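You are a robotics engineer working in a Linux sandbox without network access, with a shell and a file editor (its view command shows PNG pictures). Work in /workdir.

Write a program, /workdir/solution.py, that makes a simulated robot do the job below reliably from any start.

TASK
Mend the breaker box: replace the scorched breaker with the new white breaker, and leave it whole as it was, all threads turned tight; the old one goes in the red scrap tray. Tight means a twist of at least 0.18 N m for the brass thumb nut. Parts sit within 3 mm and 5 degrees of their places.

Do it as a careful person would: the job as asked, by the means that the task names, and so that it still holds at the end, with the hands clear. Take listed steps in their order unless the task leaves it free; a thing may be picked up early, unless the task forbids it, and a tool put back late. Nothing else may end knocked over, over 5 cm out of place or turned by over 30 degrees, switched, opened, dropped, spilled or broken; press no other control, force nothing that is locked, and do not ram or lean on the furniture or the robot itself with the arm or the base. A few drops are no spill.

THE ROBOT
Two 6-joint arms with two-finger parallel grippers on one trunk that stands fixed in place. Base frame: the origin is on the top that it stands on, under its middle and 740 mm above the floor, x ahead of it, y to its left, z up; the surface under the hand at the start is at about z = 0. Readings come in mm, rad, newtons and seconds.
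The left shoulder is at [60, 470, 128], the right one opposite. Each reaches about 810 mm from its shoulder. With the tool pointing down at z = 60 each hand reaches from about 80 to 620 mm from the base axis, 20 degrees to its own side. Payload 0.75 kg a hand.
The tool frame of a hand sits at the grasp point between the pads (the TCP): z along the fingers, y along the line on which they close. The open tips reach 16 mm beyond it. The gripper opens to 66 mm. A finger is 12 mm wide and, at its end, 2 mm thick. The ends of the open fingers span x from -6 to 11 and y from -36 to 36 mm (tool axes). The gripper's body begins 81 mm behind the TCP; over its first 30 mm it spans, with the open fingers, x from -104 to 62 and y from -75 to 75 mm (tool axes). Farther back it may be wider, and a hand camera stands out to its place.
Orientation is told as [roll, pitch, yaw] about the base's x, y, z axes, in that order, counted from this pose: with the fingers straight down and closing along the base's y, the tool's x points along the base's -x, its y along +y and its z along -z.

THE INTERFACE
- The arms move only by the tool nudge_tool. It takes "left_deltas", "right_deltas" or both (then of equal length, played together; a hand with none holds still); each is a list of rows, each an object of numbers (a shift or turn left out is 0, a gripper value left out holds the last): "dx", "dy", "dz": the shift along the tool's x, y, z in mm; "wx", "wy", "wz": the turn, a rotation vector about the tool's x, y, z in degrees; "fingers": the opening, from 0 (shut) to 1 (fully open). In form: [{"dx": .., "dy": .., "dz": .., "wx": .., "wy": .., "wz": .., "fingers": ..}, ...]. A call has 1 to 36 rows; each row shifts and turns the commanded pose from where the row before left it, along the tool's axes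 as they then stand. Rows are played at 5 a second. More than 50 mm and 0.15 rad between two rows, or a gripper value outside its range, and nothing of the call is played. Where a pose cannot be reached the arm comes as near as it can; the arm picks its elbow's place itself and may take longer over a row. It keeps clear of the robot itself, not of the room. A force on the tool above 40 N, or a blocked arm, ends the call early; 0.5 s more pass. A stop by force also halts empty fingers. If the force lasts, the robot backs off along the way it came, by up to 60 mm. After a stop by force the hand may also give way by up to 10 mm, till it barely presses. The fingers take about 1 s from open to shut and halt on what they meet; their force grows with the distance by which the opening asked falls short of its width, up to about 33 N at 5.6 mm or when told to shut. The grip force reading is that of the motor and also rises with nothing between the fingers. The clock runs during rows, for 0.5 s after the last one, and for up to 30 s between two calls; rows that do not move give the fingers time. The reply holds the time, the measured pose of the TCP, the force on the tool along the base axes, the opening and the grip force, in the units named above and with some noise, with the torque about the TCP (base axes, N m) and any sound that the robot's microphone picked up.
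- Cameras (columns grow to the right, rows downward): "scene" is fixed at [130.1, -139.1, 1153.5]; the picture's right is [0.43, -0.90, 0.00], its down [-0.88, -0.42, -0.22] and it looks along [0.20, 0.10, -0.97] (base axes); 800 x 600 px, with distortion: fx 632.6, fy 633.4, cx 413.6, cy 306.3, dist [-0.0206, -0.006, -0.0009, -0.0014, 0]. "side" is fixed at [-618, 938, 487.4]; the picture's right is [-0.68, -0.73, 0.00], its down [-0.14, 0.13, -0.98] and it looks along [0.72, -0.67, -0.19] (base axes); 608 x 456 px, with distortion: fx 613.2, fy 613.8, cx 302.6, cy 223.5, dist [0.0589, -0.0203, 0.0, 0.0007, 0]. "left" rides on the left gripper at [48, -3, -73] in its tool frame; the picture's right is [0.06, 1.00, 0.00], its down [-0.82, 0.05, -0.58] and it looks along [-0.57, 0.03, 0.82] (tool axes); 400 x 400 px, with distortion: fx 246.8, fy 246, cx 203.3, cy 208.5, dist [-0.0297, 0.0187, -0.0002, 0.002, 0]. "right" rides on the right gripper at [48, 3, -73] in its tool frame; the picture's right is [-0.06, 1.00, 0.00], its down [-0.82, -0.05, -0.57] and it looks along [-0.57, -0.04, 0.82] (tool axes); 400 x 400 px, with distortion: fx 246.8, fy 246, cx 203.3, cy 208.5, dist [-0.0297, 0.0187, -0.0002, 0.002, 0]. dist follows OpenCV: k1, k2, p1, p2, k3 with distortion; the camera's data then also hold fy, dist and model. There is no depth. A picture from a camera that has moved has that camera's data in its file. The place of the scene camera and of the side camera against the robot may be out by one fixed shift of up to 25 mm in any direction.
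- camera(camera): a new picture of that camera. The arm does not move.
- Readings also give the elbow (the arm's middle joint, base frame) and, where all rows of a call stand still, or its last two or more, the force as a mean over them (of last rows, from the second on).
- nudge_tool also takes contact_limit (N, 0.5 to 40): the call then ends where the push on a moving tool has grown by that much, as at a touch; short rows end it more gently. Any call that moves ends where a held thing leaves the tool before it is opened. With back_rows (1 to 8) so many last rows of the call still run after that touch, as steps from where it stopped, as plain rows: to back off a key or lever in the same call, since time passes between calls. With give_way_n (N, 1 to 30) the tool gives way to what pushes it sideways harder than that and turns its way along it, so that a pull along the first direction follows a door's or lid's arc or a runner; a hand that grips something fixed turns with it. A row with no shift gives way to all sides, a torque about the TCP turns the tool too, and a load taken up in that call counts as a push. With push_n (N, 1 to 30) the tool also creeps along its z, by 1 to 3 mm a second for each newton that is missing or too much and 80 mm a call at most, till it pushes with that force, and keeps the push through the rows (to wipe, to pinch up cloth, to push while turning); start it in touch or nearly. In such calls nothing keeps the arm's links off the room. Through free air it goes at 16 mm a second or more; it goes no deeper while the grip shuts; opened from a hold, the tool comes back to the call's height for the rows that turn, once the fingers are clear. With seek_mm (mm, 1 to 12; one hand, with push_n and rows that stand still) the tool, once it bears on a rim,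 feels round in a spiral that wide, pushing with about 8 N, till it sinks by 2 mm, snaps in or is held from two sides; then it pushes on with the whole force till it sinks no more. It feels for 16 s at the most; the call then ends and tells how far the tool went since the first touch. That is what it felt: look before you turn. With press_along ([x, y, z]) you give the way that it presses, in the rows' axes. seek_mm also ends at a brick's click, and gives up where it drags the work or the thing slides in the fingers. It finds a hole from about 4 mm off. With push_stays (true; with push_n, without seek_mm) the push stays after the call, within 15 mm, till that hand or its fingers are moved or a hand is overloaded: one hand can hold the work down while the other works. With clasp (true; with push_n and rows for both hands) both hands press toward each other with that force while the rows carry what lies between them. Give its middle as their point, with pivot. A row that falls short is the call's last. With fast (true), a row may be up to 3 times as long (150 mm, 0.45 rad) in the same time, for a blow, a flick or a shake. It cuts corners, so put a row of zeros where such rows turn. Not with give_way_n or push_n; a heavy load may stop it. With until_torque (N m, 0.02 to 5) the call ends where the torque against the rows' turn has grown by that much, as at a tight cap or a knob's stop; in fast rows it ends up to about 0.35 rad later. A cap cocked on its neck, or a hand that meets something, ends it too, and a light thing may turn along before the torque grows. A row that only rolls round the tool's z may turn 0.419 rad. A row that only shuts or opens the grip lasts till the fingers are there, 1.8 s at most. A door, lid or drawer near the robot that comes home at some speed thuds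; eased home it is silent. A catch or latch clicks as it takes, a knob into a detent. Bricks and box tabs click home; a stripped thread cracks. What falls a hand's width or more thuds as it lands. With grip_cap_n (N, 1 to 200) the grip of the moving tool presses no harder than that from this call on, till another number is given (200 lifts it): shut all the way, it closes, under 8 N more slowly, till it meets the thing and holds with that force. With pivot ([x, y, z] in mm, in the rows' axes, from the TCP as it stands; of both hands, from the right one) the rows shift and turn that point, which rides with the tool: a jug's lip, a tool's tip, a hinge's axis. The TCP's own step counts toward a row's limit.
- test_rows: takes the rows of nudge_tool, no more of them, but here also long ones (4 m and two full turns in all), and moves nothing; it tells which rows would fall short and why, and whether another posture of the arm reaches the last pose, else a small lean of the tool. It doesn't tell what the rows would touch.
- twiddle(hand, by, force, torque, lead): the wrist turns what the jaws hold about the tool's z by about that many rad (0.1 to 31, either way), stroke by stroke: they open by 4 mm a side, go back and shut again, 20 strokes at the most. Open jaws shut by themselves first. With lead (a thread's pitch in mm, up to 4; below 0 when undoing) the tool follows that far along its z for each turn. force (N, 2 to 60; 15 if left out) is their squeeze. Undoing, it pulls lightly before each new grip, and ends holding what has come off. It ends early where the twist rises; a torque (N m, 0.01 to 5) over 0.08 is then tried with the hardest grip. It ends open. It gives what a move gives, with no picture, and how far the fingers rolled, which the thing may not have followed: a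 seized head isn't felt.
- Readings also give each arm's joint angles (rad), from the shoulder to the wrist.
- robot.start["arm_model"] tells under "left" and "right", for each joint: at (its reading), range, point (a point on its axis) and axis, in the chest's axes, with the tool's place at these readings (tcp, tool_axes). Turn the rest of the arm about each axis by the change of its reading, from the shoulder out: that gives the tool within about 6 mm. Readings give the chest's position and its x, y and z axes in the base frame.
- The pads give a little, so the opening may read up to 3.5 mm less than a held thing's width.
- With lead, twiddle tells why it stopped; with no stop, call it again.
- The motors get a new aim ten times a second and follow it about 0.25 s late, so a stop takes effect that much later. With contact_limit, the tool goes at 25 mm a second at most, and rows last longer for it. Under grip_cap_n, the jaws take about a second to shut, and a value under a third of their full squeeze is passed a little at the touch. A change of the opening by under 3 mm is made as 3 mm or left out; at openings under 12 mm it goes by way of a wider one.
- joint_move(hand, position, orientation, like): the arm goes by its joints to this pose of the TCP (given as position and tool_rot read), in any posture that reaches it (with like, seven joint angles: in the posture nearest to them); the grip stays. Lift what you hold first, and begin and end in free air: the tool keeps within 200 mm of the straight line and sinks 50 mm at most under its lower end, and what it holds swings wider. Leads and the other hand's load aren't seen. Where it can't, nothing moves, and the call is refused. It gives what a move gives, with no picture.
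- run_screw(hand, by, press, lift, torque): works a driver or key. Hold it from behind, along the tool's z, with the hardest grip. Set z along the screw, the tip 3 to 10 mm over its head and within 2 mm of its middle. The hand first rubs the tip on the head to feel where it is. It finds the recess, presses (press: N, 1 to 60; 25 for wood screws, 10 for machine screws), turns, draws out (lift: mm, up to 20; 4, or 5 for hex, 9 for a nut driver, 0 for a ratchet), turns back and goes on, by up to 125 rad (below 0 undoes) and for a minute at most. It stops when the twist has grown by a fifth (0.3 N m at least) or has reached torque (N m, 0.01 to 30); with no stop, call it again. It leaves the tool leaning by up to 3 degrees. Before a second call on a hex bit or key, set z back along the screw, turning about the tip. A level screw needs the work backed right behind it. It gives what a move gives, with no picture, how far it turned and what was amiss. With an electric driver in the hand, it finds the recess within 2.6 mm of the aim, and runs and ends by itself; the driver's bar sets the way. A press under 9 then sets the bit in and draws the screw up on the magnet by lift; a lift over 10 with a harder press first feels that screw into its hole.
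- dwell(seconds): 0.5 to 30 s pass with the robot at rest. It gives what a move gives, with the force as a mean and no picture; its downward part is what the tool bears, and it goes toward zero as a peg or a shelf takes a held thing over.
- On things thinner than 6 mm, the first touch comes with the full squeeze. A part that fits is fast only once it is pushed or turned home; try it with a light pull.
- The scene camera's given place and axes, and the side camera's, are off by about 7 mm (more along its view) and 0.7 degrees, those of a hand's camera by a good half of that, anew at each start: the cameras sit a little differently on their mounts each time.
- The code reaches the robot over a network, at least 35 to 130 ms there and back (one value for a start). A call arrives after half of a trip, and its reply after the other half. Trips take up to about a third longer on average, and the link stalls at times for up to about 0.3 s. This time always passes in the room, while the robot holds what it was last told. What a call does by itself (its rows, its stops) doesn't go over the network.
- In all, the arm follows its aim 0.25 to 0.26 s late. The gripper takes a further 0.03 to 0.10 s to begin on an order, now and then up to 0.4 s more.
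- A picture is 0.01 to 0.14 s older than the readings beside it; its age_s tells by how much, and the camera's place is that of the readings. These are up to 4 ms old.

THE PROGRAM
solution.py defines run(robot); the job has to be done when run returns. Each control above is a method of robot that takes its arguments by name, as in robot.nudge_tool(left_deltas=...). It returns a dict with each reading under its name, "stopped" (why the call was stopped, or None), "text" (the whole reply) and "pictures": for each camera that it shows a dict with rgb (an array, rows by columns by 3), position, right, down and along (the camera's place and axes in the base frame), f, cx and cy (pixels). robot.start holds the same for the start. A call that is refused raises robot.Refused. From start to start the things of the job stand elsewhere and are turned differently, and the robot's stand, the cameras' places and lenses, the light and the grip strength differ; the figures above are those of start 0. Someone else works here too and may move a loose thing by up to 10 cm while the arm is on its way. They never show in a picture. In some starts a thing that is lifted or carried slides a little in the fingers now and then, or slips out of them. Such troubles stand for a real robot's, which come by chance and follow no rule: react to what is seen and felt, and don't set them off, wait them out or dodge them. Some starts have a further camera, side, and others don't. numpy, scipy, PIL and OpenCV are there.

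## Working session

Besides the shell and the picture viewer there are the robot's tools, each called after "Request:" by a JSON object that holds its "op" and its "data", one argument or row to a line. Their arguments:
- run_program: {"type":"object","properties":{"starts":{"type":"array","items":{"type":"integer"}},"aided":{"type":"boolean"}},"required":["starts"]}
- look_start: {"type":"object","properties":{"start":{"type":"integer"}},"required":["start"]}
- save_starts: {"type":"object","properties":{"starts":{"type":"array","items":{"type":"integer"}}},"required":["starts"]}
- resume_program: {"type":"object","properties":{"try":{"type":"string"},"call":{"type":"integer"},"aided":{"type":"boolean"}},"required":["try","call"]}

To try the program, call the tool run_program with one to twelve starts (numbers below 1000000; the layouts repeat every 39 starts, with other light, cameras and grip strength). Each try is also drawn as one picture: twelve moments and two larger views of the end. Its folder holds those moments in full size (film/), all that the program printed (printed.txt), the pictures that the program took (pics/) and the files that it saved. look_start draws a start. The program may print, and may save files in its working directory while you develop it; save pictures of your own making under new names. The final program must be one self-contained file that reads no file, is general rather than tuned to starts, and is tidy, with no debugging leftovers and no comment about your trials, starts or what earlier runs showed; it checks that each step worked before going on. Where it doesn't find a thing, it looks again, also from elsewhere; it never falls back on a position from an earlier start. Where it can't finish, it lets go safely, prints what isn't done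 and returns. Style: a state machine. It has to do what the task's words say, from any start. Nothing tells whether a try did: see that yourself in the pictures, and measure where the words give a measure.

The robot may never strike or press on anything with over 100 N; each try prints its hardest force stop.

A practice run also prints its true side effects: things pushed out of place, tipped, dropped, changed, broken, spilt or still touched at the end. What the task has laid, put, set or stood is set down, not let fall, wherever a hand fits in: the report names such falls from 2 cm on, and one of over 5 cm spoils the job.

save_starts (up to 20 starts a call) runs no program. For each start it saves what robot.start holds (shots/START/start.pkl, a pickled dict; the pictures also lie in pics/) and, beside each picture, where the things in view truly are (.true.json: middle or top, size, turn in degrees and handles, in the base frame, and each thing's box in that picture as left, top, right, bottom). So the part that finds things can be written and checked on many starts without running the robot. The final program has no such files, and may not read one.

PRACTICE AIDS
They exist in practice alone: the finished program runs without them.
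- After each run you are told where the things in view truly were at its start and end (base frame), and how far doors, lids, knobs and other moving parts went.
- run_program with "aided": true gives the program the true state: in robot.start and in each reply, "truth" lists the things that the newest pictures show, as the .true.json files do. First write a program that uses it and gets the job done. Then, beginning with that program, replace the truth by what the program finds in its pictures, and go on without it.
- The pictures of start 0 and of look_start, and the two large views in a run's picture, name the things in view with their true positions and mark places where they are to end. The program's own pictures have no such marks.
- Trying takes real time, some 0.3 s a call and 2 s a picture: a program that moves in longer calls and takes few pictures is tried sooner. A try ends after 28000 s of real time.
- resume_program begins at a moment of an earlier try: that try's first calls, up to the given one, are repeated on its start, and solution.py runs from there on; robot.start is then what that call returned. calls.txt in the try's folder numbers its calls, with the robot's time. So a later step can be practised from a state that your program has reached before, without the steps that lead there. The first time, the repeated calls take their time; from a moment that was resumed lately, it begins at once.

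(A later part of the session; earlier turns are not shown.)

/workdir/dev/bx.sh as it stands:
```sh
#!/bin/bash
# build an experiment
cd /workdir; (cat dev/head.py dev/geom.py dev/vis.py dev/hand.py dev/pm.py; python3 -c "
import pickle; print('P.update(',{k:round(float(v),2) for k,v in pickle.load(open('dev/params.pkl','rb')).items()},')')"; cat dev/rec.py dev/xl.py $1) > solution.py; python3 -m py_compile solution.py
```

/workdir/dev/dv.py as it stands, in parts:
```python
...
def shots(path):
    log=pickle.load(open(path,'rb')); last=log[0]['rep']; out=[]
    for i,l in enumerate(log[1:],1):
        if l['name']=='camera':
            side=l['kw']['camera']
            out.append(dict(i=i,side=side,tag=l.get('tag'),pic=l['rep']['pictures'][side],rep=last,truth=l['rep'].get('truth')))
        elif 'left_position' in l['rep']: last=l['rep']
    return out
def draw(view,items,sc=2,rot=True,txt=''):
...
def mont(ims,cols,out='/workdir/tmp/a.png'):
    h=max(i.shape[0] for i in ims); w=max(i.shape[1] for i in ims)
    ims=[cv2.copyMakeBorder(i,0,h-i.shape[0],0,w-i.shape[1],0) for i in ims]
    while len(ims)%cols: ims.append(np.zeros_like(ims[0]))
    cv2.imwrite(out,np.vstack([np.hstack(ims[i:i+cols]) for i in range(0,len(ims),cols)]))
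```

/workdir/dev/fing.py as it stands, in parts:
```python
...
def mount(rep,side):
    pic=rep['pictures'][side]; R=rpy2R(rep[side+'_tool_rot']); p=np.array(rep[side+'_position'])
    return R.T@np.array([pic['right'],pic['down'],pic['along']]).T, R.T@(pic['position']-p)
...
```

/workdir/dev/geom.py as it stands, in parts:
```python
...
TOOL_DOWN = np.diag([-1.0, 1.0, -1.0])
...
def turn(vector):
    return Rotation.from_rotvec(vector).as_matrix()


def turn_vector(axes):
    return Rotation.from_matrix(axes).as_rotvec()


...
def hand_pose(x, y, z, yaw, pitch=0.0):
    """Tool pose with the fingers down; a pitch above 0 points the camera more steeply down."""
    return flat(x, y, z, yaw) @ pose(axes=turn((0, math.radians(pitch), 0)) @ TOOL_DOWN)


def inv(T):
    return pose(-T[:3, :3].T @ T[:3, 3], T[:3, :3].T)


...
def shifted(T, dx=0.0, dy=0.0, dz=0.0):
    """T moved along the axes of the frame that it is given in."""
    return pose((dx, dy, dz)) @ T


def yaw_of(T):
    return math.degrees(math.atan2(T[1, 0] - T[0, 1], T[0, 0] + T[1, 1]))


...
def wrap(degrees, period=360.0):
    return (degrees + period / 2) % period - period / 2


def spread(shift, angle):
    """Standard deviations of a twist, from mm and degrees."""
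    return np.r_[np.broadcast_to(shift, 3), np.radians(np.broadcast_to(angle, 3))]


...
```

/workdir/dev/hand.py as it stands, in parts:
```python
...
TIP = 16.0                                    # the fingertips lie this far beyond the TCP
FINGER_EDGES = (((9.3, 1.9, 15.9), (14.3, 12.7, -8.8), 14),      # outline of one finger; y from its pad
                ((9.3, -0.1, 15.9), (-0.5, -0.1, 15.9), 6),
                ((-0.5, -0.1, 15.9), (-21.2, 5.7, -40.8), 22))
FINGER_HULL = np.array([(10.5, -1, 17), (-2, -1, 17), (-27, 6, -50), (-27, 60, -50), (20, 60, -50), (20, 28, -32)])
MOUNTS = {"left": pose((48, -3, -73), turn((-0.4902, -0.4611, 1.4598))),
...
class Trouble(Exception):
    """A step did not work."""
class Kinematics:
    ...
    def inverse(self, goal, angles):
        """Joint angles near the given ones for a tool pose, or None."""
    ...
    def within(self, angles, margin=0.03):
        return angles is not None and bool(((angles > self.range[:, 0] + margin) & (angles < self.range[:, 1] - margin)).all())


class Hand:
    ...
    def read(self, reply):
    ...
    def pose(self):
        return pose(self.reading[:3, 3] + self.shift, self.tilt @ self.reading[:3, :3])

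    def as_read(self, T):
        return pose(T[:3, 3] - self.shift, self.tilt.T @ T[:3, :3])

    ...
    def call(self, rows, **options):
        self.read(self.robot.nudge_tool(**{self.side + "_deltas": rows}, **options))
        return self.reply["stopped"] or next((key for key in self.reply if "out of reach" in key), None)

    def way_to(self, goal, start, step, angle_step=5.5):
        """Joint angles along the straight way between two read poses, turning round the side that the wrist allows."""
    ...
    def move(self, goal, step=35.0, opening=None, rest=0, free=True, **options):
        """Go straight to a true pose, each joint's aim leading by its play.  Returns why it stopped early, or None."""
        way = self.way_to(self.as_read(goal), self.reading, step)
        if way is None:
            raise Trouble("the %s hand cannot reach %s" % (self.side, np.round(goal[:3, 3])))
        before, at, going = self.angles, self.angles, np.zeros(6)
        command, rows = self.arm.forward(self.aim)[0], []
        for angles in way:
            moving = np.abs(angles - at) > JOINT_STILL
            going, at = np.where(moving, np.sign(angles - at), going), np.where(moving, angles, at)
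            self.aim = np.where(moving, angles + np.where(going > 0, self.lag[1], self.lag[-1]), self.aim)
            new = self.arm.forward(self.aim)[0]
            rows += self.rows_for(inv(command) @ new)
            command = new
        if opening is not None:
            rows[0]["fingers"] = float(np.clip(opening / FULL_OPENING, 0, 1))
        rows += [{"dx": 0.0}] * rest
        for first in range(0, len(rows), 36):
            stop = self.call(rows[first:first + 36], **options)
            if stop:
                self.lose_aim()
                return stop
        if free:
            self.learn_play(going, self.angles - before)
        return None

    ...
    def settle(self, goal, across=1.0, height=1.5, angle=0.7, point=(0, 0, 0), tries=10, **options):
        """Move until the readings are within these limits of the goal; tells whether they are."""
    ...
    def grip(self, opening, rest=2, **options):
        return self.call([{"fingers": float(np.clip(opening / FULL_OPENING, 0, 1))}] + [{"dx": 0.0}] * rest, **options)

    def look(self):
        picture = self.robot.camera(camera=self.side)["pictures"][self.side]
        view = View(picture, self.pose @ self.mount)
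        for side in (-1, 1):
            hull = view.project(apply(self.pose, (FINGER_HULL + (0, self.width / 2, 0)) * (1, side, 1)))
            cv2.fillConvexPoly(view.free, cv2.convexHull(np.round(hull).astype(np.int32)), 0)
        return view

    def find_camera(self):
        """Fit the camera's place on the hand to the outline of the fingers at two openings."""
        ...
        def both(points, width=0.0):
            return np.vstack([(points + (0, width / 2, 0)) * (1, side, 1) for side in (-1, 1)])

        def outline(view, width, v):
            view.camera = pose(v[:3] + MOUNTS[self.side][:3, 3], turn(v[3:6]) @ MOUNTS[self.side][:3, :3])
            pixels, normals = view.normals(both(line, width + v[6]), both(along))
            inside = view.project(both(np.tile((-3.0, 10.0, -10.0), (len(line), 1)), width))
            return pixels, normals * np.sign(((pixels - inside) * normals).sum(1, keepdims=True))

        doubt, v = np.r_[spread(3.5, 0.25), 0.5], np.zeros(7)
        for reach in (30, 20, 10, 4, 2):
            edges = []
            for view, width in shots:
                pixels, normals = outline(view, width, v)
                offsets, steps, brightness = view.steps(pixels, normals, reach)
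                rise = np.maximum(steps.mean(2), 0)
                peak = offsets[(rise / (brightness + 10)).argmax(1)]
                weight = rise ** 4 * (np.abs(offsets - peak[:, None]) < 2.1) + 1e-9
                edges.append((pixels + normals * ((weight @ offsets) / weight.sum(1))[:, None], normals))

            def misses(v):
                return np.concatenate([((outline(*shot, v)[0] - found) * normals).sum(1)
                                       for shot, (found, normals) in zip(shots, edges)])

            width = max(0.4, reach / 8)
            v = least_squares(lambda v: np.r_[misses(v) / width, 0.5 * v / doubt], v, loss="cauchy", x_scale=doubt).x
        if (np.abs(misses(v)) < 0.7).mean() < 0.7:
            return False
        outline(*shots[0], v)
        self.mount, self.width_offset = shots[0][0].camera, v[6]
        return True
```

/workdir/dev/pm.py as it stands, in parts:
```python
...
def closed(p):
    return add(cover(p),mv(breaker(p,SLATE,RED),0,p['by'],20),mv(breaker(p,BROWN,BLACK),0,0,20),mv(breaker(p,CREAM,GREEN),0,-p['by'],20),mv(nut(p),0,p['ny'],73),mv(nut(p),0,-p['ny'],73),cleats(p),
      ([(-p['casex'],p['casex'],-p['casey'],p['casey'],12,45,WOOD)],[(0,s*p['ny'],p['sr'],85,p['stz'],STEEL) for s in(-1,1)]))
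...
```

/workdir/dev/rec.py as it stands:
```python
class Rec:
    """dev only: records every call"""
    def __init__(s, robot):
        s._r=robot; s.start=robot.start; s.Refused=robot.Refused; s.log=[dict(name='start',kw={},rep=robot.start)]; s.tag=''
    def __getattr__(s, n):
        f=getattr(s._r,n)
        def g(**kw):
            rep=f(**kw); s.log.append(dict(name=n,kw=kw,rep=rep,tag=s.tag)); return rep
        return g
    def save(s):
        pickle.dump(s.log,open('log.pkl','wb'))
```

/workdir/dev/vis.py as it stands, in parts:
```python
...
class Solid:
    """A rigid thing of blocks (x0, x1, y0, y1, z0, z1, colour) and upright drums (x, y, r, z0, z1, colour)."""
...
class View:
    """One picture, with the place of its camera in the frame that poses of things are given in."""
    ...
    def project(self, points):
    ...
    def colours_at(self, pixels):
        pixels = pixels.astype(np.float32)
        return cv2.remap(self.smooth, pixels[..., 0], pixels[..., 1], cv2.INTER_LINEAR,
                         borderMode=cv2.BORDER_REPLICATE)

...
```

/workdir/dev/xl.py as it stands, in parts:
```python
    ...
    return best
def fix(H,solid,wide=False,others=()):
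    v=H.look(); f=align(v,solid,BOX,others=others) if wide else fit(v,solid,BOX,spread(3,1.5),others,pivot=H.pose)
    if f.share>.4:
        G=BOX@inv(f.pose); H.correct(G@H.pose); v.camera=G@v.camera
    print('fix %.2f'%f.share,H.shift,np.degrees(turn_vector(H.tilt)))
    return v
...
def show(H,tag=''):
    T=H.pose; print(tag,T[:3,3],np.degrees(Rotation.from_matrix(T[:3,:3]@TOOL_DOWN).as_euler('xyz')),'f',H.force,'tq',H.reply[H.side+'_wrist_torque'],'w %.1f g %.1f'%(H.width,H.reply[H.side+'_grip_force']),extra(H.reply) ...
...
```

View /workdir/start0/pics/000_scene.png

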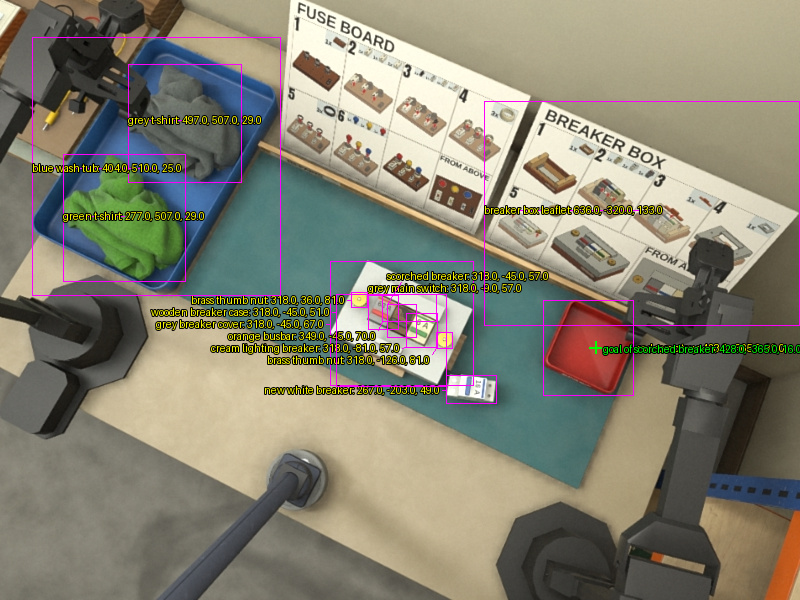

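```bash
cd /workdir; ls runs/005_start2 runs/005_start2/pics | head -60; cat shots/0/pics/000_scene.true.json | python3 -c "
import json,sys
d=json.load(sys.stdin)
for t in (d if isinstance(d,list) else d.get('things',d)): print(t)"; grep -n "tw\|fix" runs/005_start2/printed.txt | cut -c1-400 | tail -30
```

```text
runs/005_start2:
calls.txt
film
film.png
log.pkl
pics
printed.txt
solution.py

runs/005_start2/pics:
000_left.json
000_left.png
000_right.json
000_right.png
000_scene.json
000_scene.png
000_side.json
000_side.png
006_right.json
006_right.png
008_right.json
008_right.png
009_right.json
009_right.png
012_right.json
012_right.png
063_right.json
063_right.png
065_right.json
065_right.png
067_right.json
067_right.png
070_right.json
070_right.png
072_right.json
072_right.png
075_right.json
075_right.png
078_right.json
078_right.png
081_right.json
081_right.png
084_right.json
084_right.png
087_right.json
087_right.png
090_right.json
090_right.png
093_right.json
093_right.png
096_right.json
096_right.png
{'name': 'grey breaker cover', 'centre': [318.0, -45.0, 67.0], 'size': [204.0, 144.0, 48.0], 'yaw': -90.0, 'tilt': 0, 'foot_top_z': [43.0, 91.0], 'box': [330, 261, 473, 385]}
{'name': 'grey main switch', 'centre': [318.0, -9.0, 57.0], 'size': [35.0, 80.0, 73.0], 'yaw': -90.0, 'tilt': 0, 'foot_top_z': [20.0, 93.0], 'box': [368, 295, 398, 329]}
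{'name': 'new white breaker', 'centre': [267.0, -203.0, 49.0], 'size': [35.0, 80.0, 73.0], 'yaw': -163.0, 'tilt': 0, 'foot_top_z': [12.0, 85.0], 'box': [446, 375, 496, 403]}
{'name': 'cream lighting breaker', 'centre': [318.0, -81.0, 57.0], 'size': [35.0, 80.0, 73.0], 'yaw': -90.0, 'tilt': 0, 'foot_top_z': [20.0, 93.0], 'box': [406, 313, 437, 347]}
{'name': 'orange busbar', 'centre': [349.0, -45.0, 70.0], 'size': [106.0, 13.0, 28.0], 'yaw': -90.0, 'tilt': 0, 'foot_top_z': [56.0, 84.0], 'box': [382, 294, 436, 321]}
{'name': 'brass thumb nut', 'centre': [318.0, 36.0, 81.0], 'size': [26.0, 25.0, 16.0], 'yaw': -90.0, 'tilt': 0, 'foot_top_z': [73.0, 89.0], 'box': [351, 292, 367, 307]}
{'name': 'brass thumb nut', 'centre': [318.0, -126.0, 81.0], 'size': [26.0, 25.0, 16.0], 'yaw': -90.0, 'tilt': 0, 'foot_top_z': [73.0, 89.0], 'box': [436, 332, 452, 348]}
{'name': 'scorched breaker', 'centre': [318.0, -45.0, 57.0], 'size': [35.0, 80.0, 73.0], 'yaw': -90.0, 'tilt': 0, 'foot_top_z': [20.0, 93.0], 'box': [387, 304, 416, 337]}
{'name': 'red scrap tray inside', 'top': [428.0, -365.0, 16.0], 'size': [120.0, 120.0], 'yaw': -90.0}
{'name': 'red scrap tray', 'centre': [428.0, -365.0, 30.0], 'size': [130.0, 130.0, 35.0], 'yaw': -90.0, 'tilt': 0, 'foot_top_z': [12.0, 47.0], 'box': [543, 300, 633, 395]}
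{'name': 'grey t-shirt', 'centre': [497.0, 507.0, 29.0], 'corners': [[407.0, 427.0, 16.0], [508.0, 396.0, 20.0], [602.0, 613.0, 8.0], [474.0, 632.0, 21.0]], 'top_z': 88.0, 'own_corners': [[411.0, 506.0, 6.0], [495.0, 474.0, 18.0], [474.0, 606.0, 5.0], [481.0, 433.0, 5.0]], 'lies_open': 0.19, 'neck': [563.0, 594.0, 7.0], 'box': [128, 64, 241, 182]}
{'name': 'blue wash tub', 'centre': [404.0, 510.0, 25.0], 'size': [290.0, 450.0, 50.0], 'yaw': -90.0, 'tilt': 0, 'foot_top_z': [0.0, 50.0], 'box': [32, 37, 280, 295]}
{'name': 'green t-shirt', 'centre': [277.0, 507.0, 29.0], 'corners': [[187.0, 427.0, 16.0], [288.0, 396.0, 20.0], [382.0, 613.0, 8.0], [254.0, 631.0, 21.0]], 'top_z': 88.0, 'own_corners': [[191.0, 506.0, 6.0], [275.0, 474.0, 18.0], [254.0, 606.0, 5.0], [261.0, 433.0, 5.0]], 'lies_open': 0.19, 'neck': [343.0, 594.0, 7.0], 'box': [63, 154, 185, 281]}
{'name': 'breaker box leaflet', 'centre': [636.0, -320.0, 133.0], 'size': [420.0, 193.0, 265.0], 'yaw': -90.0, 'tilt': 0, 'foot_top_z': [0.0, 265.0], 'box': [484, 101, 799, 325]}
{'name': 'wooden breaker case', 'centre': [318.0, -45.0, 51.0], 'size': [200.0, 140.0, 78.0], 'yaw': -90.0, 'tilt': 0, 'foot_top_z': [12.0, 90.0], 'box': [336, 294, 446, 386]}
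2:fix 0.82 [ 3.08  0.29 -0.63] [-2.12 -1.95 -2.09]
3:fix 0.75 [ 2.   -0.47 -1.92] [-1.46 -1.33 -1.86]
12:fix 0.79 [ 1.8  -0.52 -1.79] [-1.48 -1.32 -1.71]
13:fix 0.75 [ 3.02 -1.26 -1.91] [-1.25 -1.32 -1.63]
15:fix 0.67 [ 2.87 -2.17 -1.77] [-1.45 -1.47 -1.75]
17:fix 0.84 [ 1.91 -2.7  -1.82] [-1.42 -1.38 -1.76]
19:fix 0.80 [ 1.73 -0.41 -1.93] [-1.49 -1.34 -1.8 ]
20:fix 0.80 [ 1.87 -0.13 -1.72] [-1.45 -1.32 -1.81]
22:fix 0.79 [ 1.65 -0.44 -1.87] [-1.5  -1.3  -1.68]
24:tw [ 322.85 -131.54   95.93] [   1.16    0.04 -161.49] f [-1.  -5.8  5.1] tq [-0.06, 0.19, 0.12] w 56.8 g 0.1 {'stopped': None, 'time_s': 130.2, 'fingers rolled': -5.061, 'strokes': 7}
25:fix 0.68 [ 1.47 -1.39 -2.15] [-2.08 -2.14 -1.08]
26:tw [ 314.37 -128.39   96.85] [   1.5     0.78 -136.43] f [-0.2 -0.8  0.3] tq [0.15, 0.03, -0.04] w 25.3 g 18.3 {'stopped': 'the arm has no room for the strokes', 'time_s': 176.0, 'fingers rolled': -3.194, 'strokes': 5}
27:fix 0.62 [ 2.09 -1.69 -1.33] [-1.53 -1.26 -1.36]
28:tw [ 312.59 -132.29   95.67] [   1.28   -0.17 -133.08] f [ 2.1 -0.3  3.5] tq [-0.06, 0.33, -0.04] w 24.5 g 18.5 {'stopped': 'the arm has no room for the strokes', 'time_s': 209.2, 'fingers rolled': -0.052, 'strokes': 3}
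29:fix 0.63 [-0.01 -3.11 -1.16] [-1.64 -0.87 -1.82]
30:tw [ 307.49 -129.91   95.44] [   0.74    0.14 -162.65] f [-2.5 -2.4  0.3] tq [0.28, -0.16, -0.03] w 24.1 g 17.1 {'stopped': 'the arm has no room for the strokes', 'time_s': 235.7, 'fingers rolled': -0.052, 'strokes': 3}
31:fix 0.59 [-0.34 -2.69 -2.41] [-2.23 -1.36 -1.48]
32:tw [ 310.66 -131.39   94.49] [   1.35   -0.29 -138.02] f [-2.2 -4.8  0.7] tq [0.24, -0.11, -0.09] w 25.3 g 18.0 {'stopped': 'the arm has no room for the strokes', 'time_s': 261.3, 'fingers rolled': -0.052, 'strokes': 3}
33:fix 0.53 [-0.06 -3.3  -1.24] [-1.61 -1.06 -1.77]
34:tw [ 312.04 -131.8    95.76] [   1.86    0.09 -132.97] f [ 0.2 -1.7 -0.1] tq [0.24, 0.11, -0.03] w 25.3 g 18.3 {'stopped': 'the arm has no room for the strokes', 'time_s': 286.1, 'fingers rolled': -0.052, 'strokes': 3}
35:fix 0.60 [ 0.11 -3.01 -1.13] [-1.54 -0.89 -1.89]
```

```bash
cd /workdir; python3 - <<'E'
s=open('dev/hand.py').read()
s=s.replace('''    def look(self):''','''    def roll(self, degrees, step=23.5, **options):
        """Turn the wrist alone; above 0 is clockwise as seen from above.  Returns why it stopped early, or None."""
        count = math.ceil(abs(degrees) / step)
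        stop = self.call([{"wz": degrees / count}] * count, **options)
        self.aim[5] = self.angles[5] if stop else self.aim[5] + math.radians(degrees)
        return stop

    def look(self):''')
open('dev/hand.py','w').write(s)
E
cat >> dev/xl.py <<'E'
def truth(robot,name,k=None):
    for l in robot.log[::-1]:
        t=[x for x in l['rep'].get('truth',[]) if x['name']==name]
        if t: return [(x['centre'],x['yaw'],x['tilt']) for x in t]
def axis_test(A,S,place):
    A.settle(place,.4,1,.4); obs=[]
    for d in (0,60,-120,-50,110):
        if d: A.roll(d)
        v=fix(A,S,quiet=True); obs.append((A.reading.copy(),v.camera.copy()))
    def res(p):
        M=pose((p[0],p[1],0),turn((p[2],p[3],0)))@A.mount
        return np.concatenate([np.r_[(C@inv(M))[:3,3]-R[:3,3]-p[4:7],200*turn_vector((C@inv(M))[:3,:3]@R[:3,:3].T@turn(-p[7:10]))] for R,C in obs])
    r=least_squares(res,np.zeros(10)); print('axis',A.side,r.x[:2],np.degrees(r.x[2:4]),'rms',np.sqrt((r.fun**2).mean()))
    return pose((r.x[0],r.x[1],0),turn((r.x[2],r.x[3],0)))@A.mount
E
sed -i 's/def fix(H,solid,wide=False,others=()):/def fix(H,solid,wide=False,others=(),quiet=False):/; s/^    print(.fix %.2f/    if not quiet: print('"'"'fix %.2f/' dev/xl.py
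cat > dev/e4.py <<'E'
def main(robot):
    A,L=Hand(robot,'right'),Hand(robot,'left'); S=Solid(*closed(P))
    L.move(shifted(L.pose,dz=260-L.pose[2,3])); L.move(hand_pose(260,330,260,-30))
    A.move(hand_pose(330,-230,200,70,15),rest=1); print(A.find_camera(),A.mount[:3,3],A.width_offset)
    fix(A,S,True)
    A.move(hand_pose(318,-126,135,90),opening=34,rest=1); fix(A,S)
    A.mount=axis_test(A,S,hand_pose(318,-110,130,90))
    A.move(hand_pose(318,-200,260,60)); A.move(hand_pose(260,-400,260,30))
    L.move(hand_pose(330,140,200,-70,15),rest=1); print(L.find_camera(),L.mount[:3,3],L.width_offset)
    fix(L,S,True)
    L.move(hand_pose(318,36,135,-90),opening=34,rest=1); fix(L,S)
    L.mount=axis_test(L,S,hand_pose(318,20,130,-90))
E
dev/bx.sh dev/e4.py; grep -n "quiet" dev/xl.py
```

```text
13:def fix(H,solid,wide=False,others=(),quiet=False):
17:    if not quiet: print('fix %.2f'%f.share,H.shift,np.degrees(turn_vector(H.tilt)))
34:        v=fix(A,S,quiet=True); obs.append((A.reading.copy(),v.camera.copy()))
```

Request:
{"op": "run_program", "data": {
  "starts": [2,3,7]
}}

```text
start 2: the program ran to its end; ended at 48 s after 49 calls; force stops 0; side effects: none; picture: runs/006_start2/film.png
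truly, at the start (base frame, mm): grey breaker cover middle [318.0, -45.0, 67.0], turned -90.0 degrees; grey main switch middle [318.0, -9.0, 57.0], turned -90.0 degrees; new white breaker middle [360.0, -208.0, 49.0], turned -170.0 degrees; cream lighting breaker middle [318.0, -81.0, 57.0], turned -90.0 degrees; orange busbar middle [349.0, -45.0, 70.0], turned -90.0 degrees; brass thumb nut middle [318.0, 36.0, 81.0], turned -90.0 degrees; brass thumb nut middle [318.0, -126.0, 81.0], turned -90.0 degrees; scorched breaker middle [318.0, -45.0, 57.0], turned -90.0 degrees; red scrap tray inside top [428.0, -365.0, 16.0], turned -90.0 degrees; wooden breaker case middle [318.0, -45.0, 51.0], turned -90.0 degrees; teal kit board middle [358.0, -45.0, 19.0], turned -90.0 degrees; red scrap tray middle [428.0, -365.0, 30.0], turned -90.0 degrees; fuse board leaflet middle [636.0, 120.0, 133.0], turned -90.0 degrees; breaker box leaflet middle [636.0, -320.0, 133.0], turned -90.0 degrees
truly, at the end (base frame, mm): grey breaker cover middle [318.0, -45.0, 67.0], turned -90.0 degrees; grey main switch middle [318.0, -9.0, 57.0], turned -90.0 degrees; new white breaker middle [360.0, -208.0, 49.0], turned -170.0 degrees; cream lighting breaker middle [318.0, -81.0, 57.0], turned -90.0 degrees; orange busbar middle [349.0, -45.0, 70.0], turned -90.0 degrees; brass thumb nut middle [318.0, 36.0, 81.0], turned -90.0 degrees; brass thumb nut middle [318.0, -126.0, 81.0], turned -90.0 degrees; scorched breaker middle [318.0, -45.0, 57.0], turned -90.0 degrees; red scrap tray inside top [428.0, -365.0, 16.0], turned -90.0 degrees; wooden breaker case middle [318.0, -45.0, 51.0], turned -90.0 degrees; teal kit board middle [358.0, -45.0, 19.0], turned -90.0 degrees; red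 scrap tray middle [428.0, -365.0, 30.0], turned -90.0 degrees; fuse board leaflet middle [636.0, 120.0, 133.0], turned -90.0 degrees; breaker box leaflet middle [636.0, -320.0, 133.0], turned -90.0 degrees
True [ 47.93   1.67 -65.93] 0.2231878391083022
fix 0.82 [2.75 0.15 0.01] [-2.13 -1.82 -2.11]
fix 0.74 [ 1.71 -0.57 -1.95] [-1.53 -1.33 -1.85]
axis right [-0.99 -0.1 ] [-0.13 -0.04] rms 0.30655424833097694
True [ 47.36  -4.78 -70.76] 0.20257107857410658
fix 0.85 [ 4.95 -0.47  0.95] [ 2.92 -2.82 -1.24]
fix 0.74 [ 3.13 -0.46 -1.47] [ 2.56 -3.02 -1.89]
axis left [-0.86  0.03] [ 0.13 -0.03] rms 0.3670056978966137

start 3: the program crashed; ended at 0 s after 0 calls; force stops 0; side effects: none; picture: runs/006_start3/film.png
truly, at the start (base frame, mm): grey breaker cover middle [318.0, -45.0, 67.0], turned -90.0 degrees; grey main switch middle [318.0, -9.0, 57.0], turned -90.0 degrees; new white breaker middle [464.0, -202.0, 49.0], turned 151.0 degrees; cream lighting breaker middle [318.0, -81.0, 57.0], turned -90.0 degrees; orange busbar middle [349.0, -45.0, 70.0], turned -90.0 degrees; brass thumb nut middle [318.0, 36.0, 81.0], turned -90.0 degrees; brass thumb nut middle [318.0, -126.0, 81.0], turned -90.0 degrees; scorched breaker middle [318.0, -45.0, 57.0], turned -90.0 degrees; red scrap tray inside top [322.0, -268.0, 16.0], turned -113.0 degrees; red scrap tray middle [322.0, -268.0, 30.0], turned -113.0 degrees; wooden breaker case middle [318.0, -45.0, 51.0], turned -90.0 degrees; teal kit board middle [358.0, -45.0, 19.0], turned -90.0 degrees; breaker box leaflet middle [636.0, -320.0, 133.0], turned -90.0 degrees; fuse board leaflet middle [636.0, 120.0, 133.0], turned -90.0 degrees
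truly, at the end (base frame, mm): grey breaker cover middle [318.0, -45.0, 67.0], turned -90.0 degrees; grey main switch middle [318.0, -9.0, 57.0], turned -90.0 degrees; new white breaker middle [464.0, -202.0, 49.0], turned 151.0 degrees; cream lighting breaker middle [318.0, -81.0, 57.0], turned -90.0 degrees; orange busbar middle [349.0, -45.0, 70.0], turned -90.0 degrees; brass thumb nut middle [318.0, 36.0, 81.0], turned -90.0 degrees; brass thumb nut middle [318.0, -126.0, 81.0], turned -90.0 degrees; scorched breaker middle [318.0, -45.0, 57.0], turned -90.0 degrees; red scrap tray inside top [322.0, -268.0, 16.0], turned -113.0 degrees; red scrap tray middle [322.0, -268.0, 30.0], turned -113.0 degrees; wooden breaker case middle [318.0, -45.0, 51.0], turned -90.0 degrees; teal kit board middle [358.0, -45.0, 19.0], turned -90.0 degrees; breaker box leaflet middle [636.0, -320.0, 133.0], turned -90.0 degrees; fuse board leaflet middle [636.0, 120.0, 133.0], turned -90.0 degrees
Traceback (most recent call last):
  File "solution.py", line 631, in run
    try: main(robot)
         ~~~~^^^^^^^
  File "solution.py", line 649, in main
    L.move(shifted(L.pose,dz=260-L.pose[2,3])); L.move(hand_pose(260,330,260,-30))
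    ~~~~~~^^^^^^^^^^^^^^^^^^^^^^^^^^^^^^^^^^^^
  File "solution.py", line 447, in move
    raise Trouble("the %s hand cannot reach %s" % (self.side, np.round(goal[:3, 3])))
<run_path>.Trouble: the left hand cannot reach [349.  48. 260.]

start 7: the program ran to its end; ended at 56 s after 57 calls; force stops 0; side effects: none; picture: runs/006_start7/film.png
truly, at the start (base frame, mm): grey breaker cover middle [318.0, -45.0, 67.0], turned -90.0 degrees; grey main switch middle [318.0, -9.0, 57.0], turned -90.0 degrees; new white breaker middle [434.0, -209.0, 49.0], turned 69.0 degrees; cream lighting breaker middle [318.0, -81.0, 57.0], turned -90.0 degrees; orange busbar middle [349.0, -45.0, 70.0], turned -90.0 degrees; brass thumb nut middle [318.0, 36.0, 81.0], turned -90.0 degrees; brass thumb nut middle [318.0, -126.0, 81.0], turned -90.0 degrees; scorched breaker middle [318.0, -45.0, 57.0], turned -90.0 degrees; green t-shirt middle [277.0, 507.0, 29.0], its own corners (two of the hem, then the upper outer ends) [[191.0, 506.0, 6.0], [275.0, 474.0, 18.0], [254.0, 606.0, 5.0], [261.0, 433.0, 5.0]], the middle of its top edge [343.0, 594.0, 7.0], 19% lying open; blue wash tub middle [404.0, 510.0, 25.0], turned -90.0 degrees; wooden breaker case middle [318.0, -45.0, 51.0], turned -90.0 degrees; grey t-shirt middle [497.0, 507.0, 29.0], its own corners (two of the hem, then the upper outer ends) [[411.0, 506.0, 6.0], [495.0, 474.0, 18.0], [474.0, 606.0, 5.0], [481.0, 433.0, 5.0]], the middle of its top edge [563.0, 594.0, 7.0], 19% lying open; teal kit board middle [358.0, -45.0, 19.0], turned -90.0 degrees; red scrap tray middle [428.0, -365.0, 30.0], turned -90.0 degrees; breaker box leaflet middle [636.0, -320.0, 133.0], turned -90.0 degrees
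truly, at the end (base frame, mm): grey breaker cover middle [318.0, -45.0, 67.0], turned -90.0 degrees; grey main switch middle [318.0, -9.0, 57.0], turned -90.0 degrees; new white breaker middle [434.0, -209.0, 49.0], turned 69.0 degrees; cream lighting breaker middle [318.0, -81.0, 57.0], turned -90.0 degrees; orange busbar middle [349.0, -45.0, 70.0], turned -90.0 degrees; brass thumb nut middle [318.0, 36.0, 81.0], turned -90.0 degrees; brass thumb nut middle [318.0, -126.0, 81.0], turned -90.0 degrees; scorched breaker middle [318.0, -45.0, 57.0], turned -90.0 degrees; red scrap tray inside top [428.0, -365.0, 16.0], turned -90.0 degrees; wooden breaker case middle [318.0, -45.0, 51.0], turned -90.0 degrees; teal kit board middle [358.0, -45.0, 19.0], turned -90.0 degrees; red scrap tray middle [428.0, -365.0, 30.0], turned -90.0 degrees; fuse board leaflet middle [636.0, 120.0, 133.0], turned -90.0 degrees; breaker box leaflet middle [636.0, -320.0, 133.0], turned -90.0 degrees; stock carton middle [100.0, -770.0, 440.0], turned -180.0 degrees; 6 A stock carton lid middle [100.0, -763.0, 472.0], turned to -0.0 degrees (shut 0.0, open 170.0)
truly, parts that move: 6 A stock carton lid turns from 0 (shut) to 170 (open) degrees: -0 at the start, -0 to -0 on the way, -0 at the end
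False [ 48.   3. -73.] 0.0
fix 0.83 [-1.56 10.39 -4.56] [2.72 0.14 1.22]
fix 0.76 [-3.78 11.12 -1.73] [2.66 0.09 1.09]
axis right [0.05 0.02] [0.01 0.01] rms 0.08149962862551464
True [ 49.35  -7.39 -73.96] -0.010650427513324512
fix 0.82 [2.16 0.43 0.65] [ 0.47  1.03 -2.09]
fix 0.74 [ 1.59  0.97 -0.79] [ 0.59  0.34 -2.28]
axis left [-0.82  0.08] [0.15 0.04] rms 0.406177360379849
```

```bash
cd /workdir; cat > tmp/t.py <<'E'
exec(open('/workdir/dev/dv.py').read()); exec(open('/workdir/dev/hand.py').read())
sh=shots('runs/006_start7/log.pkl')
ims=[]
for s in sh[:8]:
    v=View(s['pic']); print(s['i'],s['rep']['right_grip_width'],s['pic'].get('age_s'))
    ims.append(draw(v,[],sc=1,rot=False,txt=str(s['i'])))
mont(ims,4)
E
python3 tmp/t.py
```

```text
5 23.8 0.013
7 65.5 0.029
8 65.5 0.014
10 33.6 0.019
20 33.6 0.033
22 33.6 0.031
24 33.6 0.027
26 33.6 0.021
```

View /workdir/tmp/a.png

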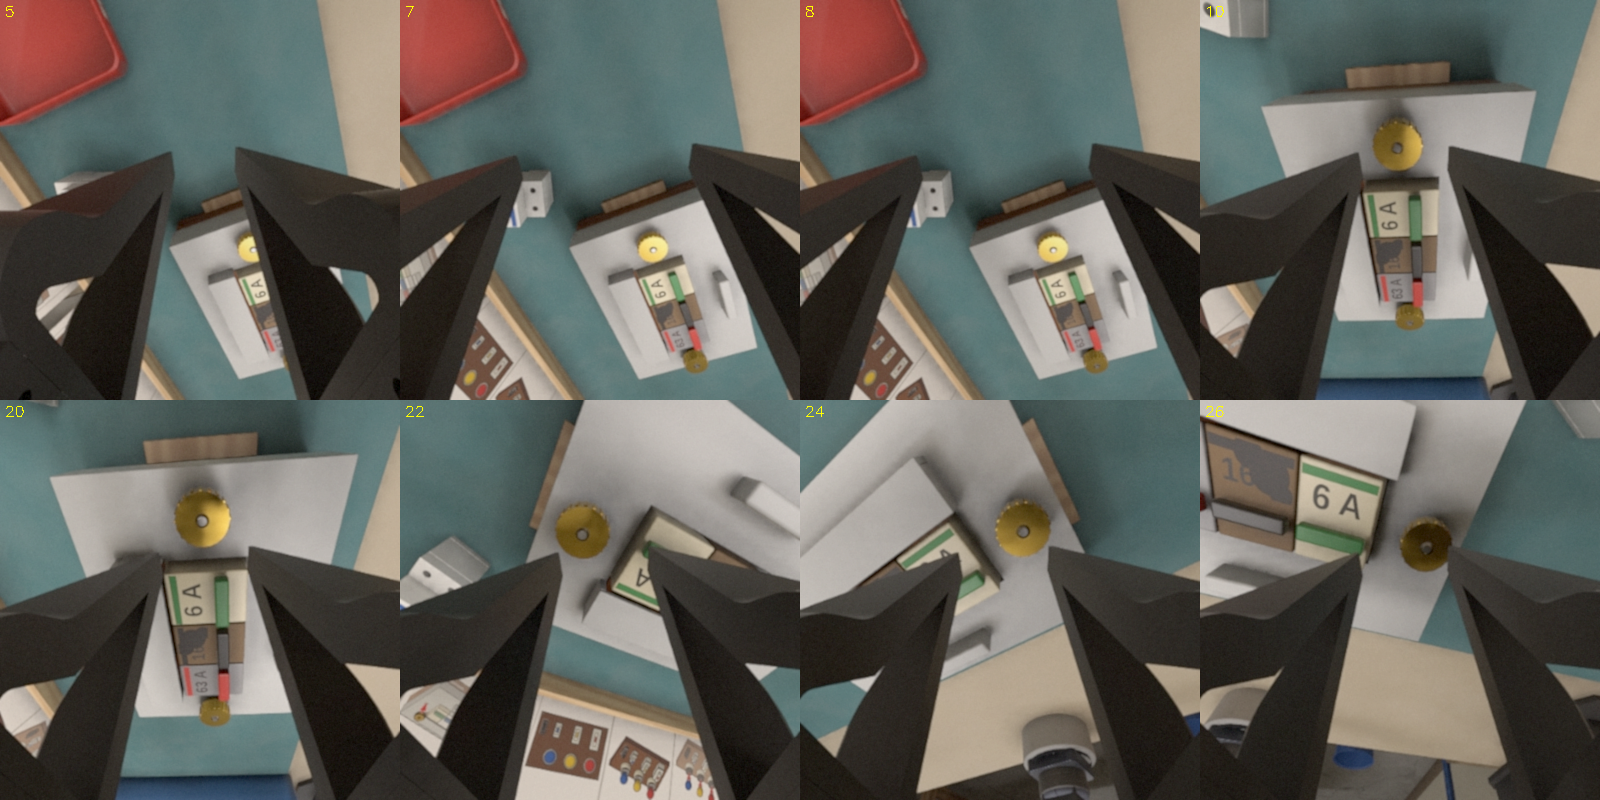

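```bash
cd /workdir; cat > tmp/t.py <<'E'
exec(open('/workdir/dev/dv.py').read()); src=open('/workdir/dev/hand.py').read()
src=src.replace("        if (np.abs(misses(v)) < 0.7).mean() < 0.7:","        print(v[:3],np.degrees(v[3:6]),v[6],(np.abs(misses(v)) < 0.7).mean()); self.dbg=[(s[0],outline(*s,v)[0],e[0]) for s,e in zip(shots,edges)]\n        if (np.abs(misses(v)) < 0.7).mean() < 0.7:")
exec(src)
class Fake:
    def __init__(s,log,i): s.start=log[0]['rep']; s.log=log; s.i=i
    def nudge_tool(s,**k): s.i+=1; return s.log[s.i-1]['rep']
    camera=nudge_tool
log=pickle.load(open('runs/006_start7/log.pkl','rb'))
H=Hand(Fake(log,4),'right'); H.find_camera()
ims=[]
for v,px,e in H.dbg:
    im=draw(v,[],sc=2,rot=False)
    for u in px: cv2.circle(im,tuple(int(round((x+.5)*2-.5)) for x in u),1,(0,255,0),-1)
    for u in e: cv2.circle(im,tuple(int(round((x+.5)*2-.5)) for x in u),1,(255,0,255),-1)
    ims.append(im)
mont(ims,2)
E
python3 tmp/t.py
```

```text
[  3.44   0.85 -14.71] [ 0.05 -0.15  0.98] 11.612268595260367 0.6964285714285714
```

View /workdir/tmp/a.png

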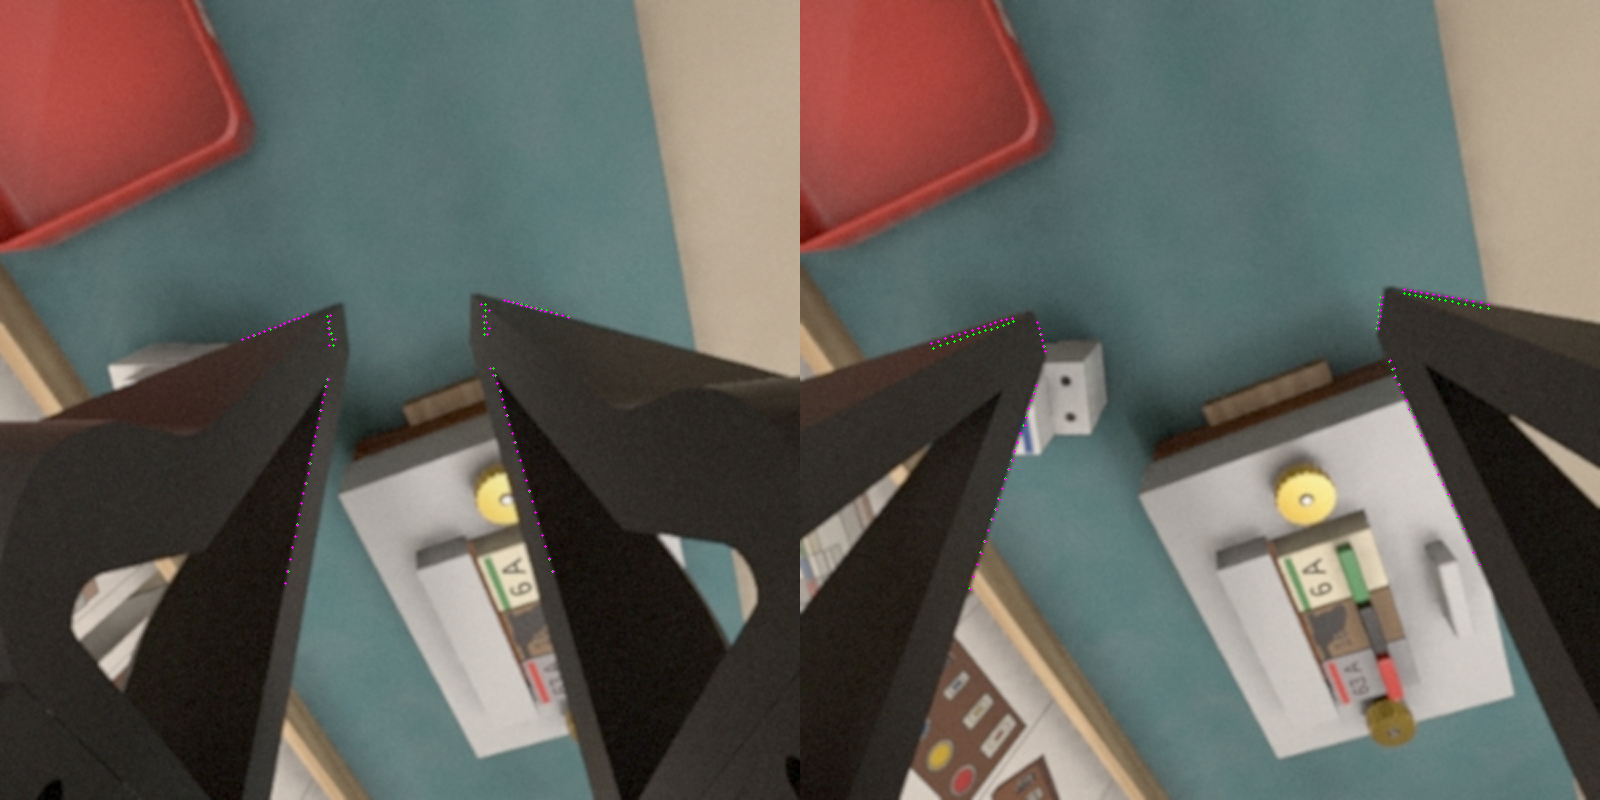

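```bash
cd /workdir; python3 - <<'E'
s=open('dev/hand.py').read()
s=s.replace('''FINGER_EDGES = (((9.3, 1.9, 15.9), (14.3, 12.7, -8.8), 14),      # outline of one finger; y from its pad
                ((9.3, -0.1, 15.9), (-0.5, -0.1, 15.9), 6),
                ((-0.5, -0.1, 15.9), (-21.2, 5.7, -40.8), 22))
FINGER_HULL = np.array([(10.5, -1, 17), (-2, -1, 17), (-27, 6, -50), (-27, 60, -50), (20, 60, -50), (20, 28, -32)])''',
'''FINGER_EDGES = (((8.4, 1.9, 15.9), (13.4, 12.7, -8.8), 14),      # outline of one finger; y from its pad
                ((8.4, -0.1, 15.9), (-1.4, -0.1, 15.9), 6),
                ((-1.4, -0.1, 15.9), (-22.1, 5.7, -40.8), 22))
FINGER_HULL = np.array([(9.6, -1, 17), (-3, -1, 17), (-28, 6, -50), (-28, 60, -50), (19, 60, -50), (19, 28, -32)])''')
a=s.index("        doubt, v = np.r_[spread(3.5, 0.25), 0.5], np.zeros(7)")
b=s.index("        if (np.abs(misses(v)) < 0.7)")
s=s[:a]+'''        doubt, v = np.r_[spread(4.0, 0.25), 0.4], np.zeros(7)
        grid = np.stack(np.meshgrid(*[np.arange(-15, 15.1, 1.5)] * 3), -1).reshape(-1, 1, 3)
        score = 0.0
        for view, width in shots:
            normals = outline(view, width, v)[1]
            pixels = view.project((both(line, width) - grid).reshape(-1, 3)).reshape(len(grid), -1, 2)
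            rise = view.colours_at(pixels + 4 * normals).max(2) - view.colours_at(pixels - 4 * normals).max(2)
            score = score + np.clip(rise, -20, 60).sum(1)
        v[:3] = grid[score.argmax(), 0]
        for reach in (7, 4, 2):
            edges = []
            for view, width in shots:
                pixels, normals = outline(view, width, v)
                offsets, steps, _ = view.steps(pixels, normals, reach)
                rise = np.maximum(steps.mean(2), 0)
                weight = rise ** 4 * (np.abs(offsets - offsets[rise.argmax(1), None]) < 2.1) + 1e-9
                edges.append((pixels + normals * ((weight @ offsets) / weight.sum(1))[:, None], normals))

            def misses(v):
                return np.concatenate([((outline(*shot, v)[0] - found) * normals).sum(1)
                                       for shot, (found, normals) in zip(shots, edges)])

            v = least_squares(lambda v: np.r_[np.arcsinh(misses(v) / 0.4), 0.5 * v / doubt], v, x_scale=doubt).x
'''+s[b:]
s=s.replace('''        way = self.way_to(self.as_read(goal), self.reading, step)
        if way is None:
            raise Trouble("the %s hand cannot reach %s" % (self.side, np.round(goal[:3, 3])))
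        before,''','''        way = self.way_to(self.as_read(goal), self.reading, step)
        if way is None:
            raise Trouble("the %s hand cannot reach %s" % (self.side, np.round(goal[:3, 3])))
        return self.follow(way, opening, rest, free, **options)

    def posture(self, goal):
        """The joint angles with the elbow up and the wrist near its middle that give a true pose, or None."""
        goal = self.as_read(goal)
        heading = math.atan2(*(goal[:3, 3] - self.arm.shoulder)[1::-1])
        roll = math.radians(wrap(math.degrees(heading) - yaw_of(goal @ pose(axes=TOOL_DOWN))))
        angles = self.arm.inverse(goal, np.array([heading, 0.3, 1.5, 0.0, 1.35, roll]))
        return angles if self.arm.within(angles) else None

    def swing(self, goal, opening=None, rest=0, **options):
        """Go to a true pose through free air, all joints turning evenly."""
        end = self.posture(goal)
        if end is None:
            raise Trouble("the %s hand cannot reach %s" % (self.side, np.round(goal[:3, 3])))
        count = math.ceil(np.abs((end - self.angles) / (0.07, 0.07, 0.09, 0.12, 0.12, 0.13)).max())
        return self.follow(np.linspace(self.angles, end, count + 1)[1:], opening, rest, True, **options)

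    def follow(self, way, opening, rest, free, **options):
        before,''')
open('dev/hand.py','w').write(s)
E
cat > tmp/t.py <<'E'
exec(open('/workdir/dev/dv.py').read()); src=open('/workdir/dev/hand.py').read()
src=src.replace("        if (np.abs(misses(v)) < 0.7).mean() < 0.7:","        print(grid[score.argmax(),0],v[:3],np.degrees(v[3:6]),'%.2f %.2f'%(v[6],(np.abs(misses(v)) < 0.7).mean()))\n        if (np.abs(misses(v)) < 0.7).mean() < 0.7:")
exec(src)
class Fake:
    def __init__(s,log,i): s.start=log[0]['rep']; s.log=log; s.i=i
    def nudge_tool(s,**k): s.i+=1; return s.log[s.i-1]['rep']
    camera=nudge_tool
for r in ('005_start2','006_start2','006_start7'):
    log=pickle.load(open('runs/%s/log.pkl'%r,'rb'))
    for i,l in enumerate(log):
        for side in('left','right'):
            d=l['kw'].get(side+'_deltas')
            if d and abs(d[0].get('fingers',0)-24/66)<1e-6:
                H=Hand(Fake(log,i),side); t=time.time(); H.find_camera(); print(r,side,time.time()-t)
print(H.arm.range, H.arm.shoulder)
for g in (hand_pose(318,-126,135,90),hand_pose(318,-126,135,-100),hand_pose(110,-230,135,90),hand_pose(470,-40,100,90),hand_pose(300,-400,300,0)):
    print(Hand(Fake(log,0),'right').posture(g))
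E
python3 tmp/t.py
```

```text
[-1.5 -1.5  9. ] [-0.98 -1.35  7.03] [-0.14  0.02  0.07] 0.23 0.98
005_start2 right 0.6629903316497803
[-1.5 -1.5  9. ] [-0.97 -1.31  7.09] [-0.12 -0.    0.09] 0.22 0.98
006_start2 right 0.600597620010376
[-1.5 -1.5  3. ] [-1.56 -1.8   2.28] [-0.1  -0.08 -0.17] 0.18 0.97
006_start2 left 0.501406192779541
[-6.  -1.5  3. ] [-4.98 -0.98  1.5 ] [-0.33 -0.1   0.37] 0.06 0.95
006_start7 right 0.5342516899108887
[ 1.5 -4.5 -3. ] [ 0.46 -4.43 -0.91] [ 0.17 -0.02 -0.33] -0.02 0.97
006_start7 left 0.5471785068511963
[[-3.05  3.05]
 [-1.82  1.22]
 [ 0.03  3.11]
 [-3.05  3.05]
 [-1.83  2.2 ]
 [-3.05  3.05]] [ 59.9 470.  128. ]
[ 0.93  0.27  1.52 -0.    1.35 -0.64]
[0.93 0.27 1.52 0.   1.35 2.67]
[ 1.37 -0.32  2.22 -0.    1.24 -0.21]
None
[ 0.28 -0.33  1.67  0.    1.8   0.28]
```

```bash
cd /workdir; cat > dev/e5.py <<'E'
def main(robot):
    A,L=Hand(robot,'right'),Hand(robot,'left'); S=Solid(*closed(P))
    L.swing(hand_pose(260,330,260,-30))
    A.swing(hand_pose(330,-230,200,70,15),rest=1); print(A.find_camera(),A.mount[:3,3],A.width_offset)
    fix(A,S,True)
    A.move(hand_pose(318,-126,135,90),opening=34,rest=1); fix(A,S)
    A.settle(hand_pose(318,-126,112,90),.4,1,.4); fix(A,S)
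    G=hand_pose(318,-126,95,90)
    A.move(G,step=5); A.settle(G,.5,1,.5); fix(A,S); show(A,'at nut')
    robot.tag='nut'
    def tq(): return A.reply['right_wrist_torque'][2]
    def st(tag): print(tag,A.pose[:3,3],'j6 %.1f aim %.1f'%(math.degrees(A.angles[5]),math.degrees(A.aim[5])),'f',A.force,'tq',tq(),'w %.1f g %.1f'%(A.width,A.reply['right_grip_force']),A.reply['stopped'])
    A.call([{'fingers':0.}]+[{'dx':0.}]*2); st('shut')
    for k in range(8): A.roll(-2); st('r')
    A.roll(-104); st('r'); A.look(); print(truth(robot,'brass thumb nut'))
    for k in range(7):
        A.grip(34); A.roll(120); 
        fix(A,S,quiet=True); G=hand_pose(318,-126,95+k*.5,90); A.settle(G,.6,1,.6); A.roll(180); st('back')
        A.grip(0,grip_cap_n=15); st('shut'); A.roll(-150); st('half'); A.roll(-150); st('end'); A.look(); print(truth(robot,'brass thumb nut'))
E
dev/bx.sh dev/e5.py
```

```text
(no output)
```

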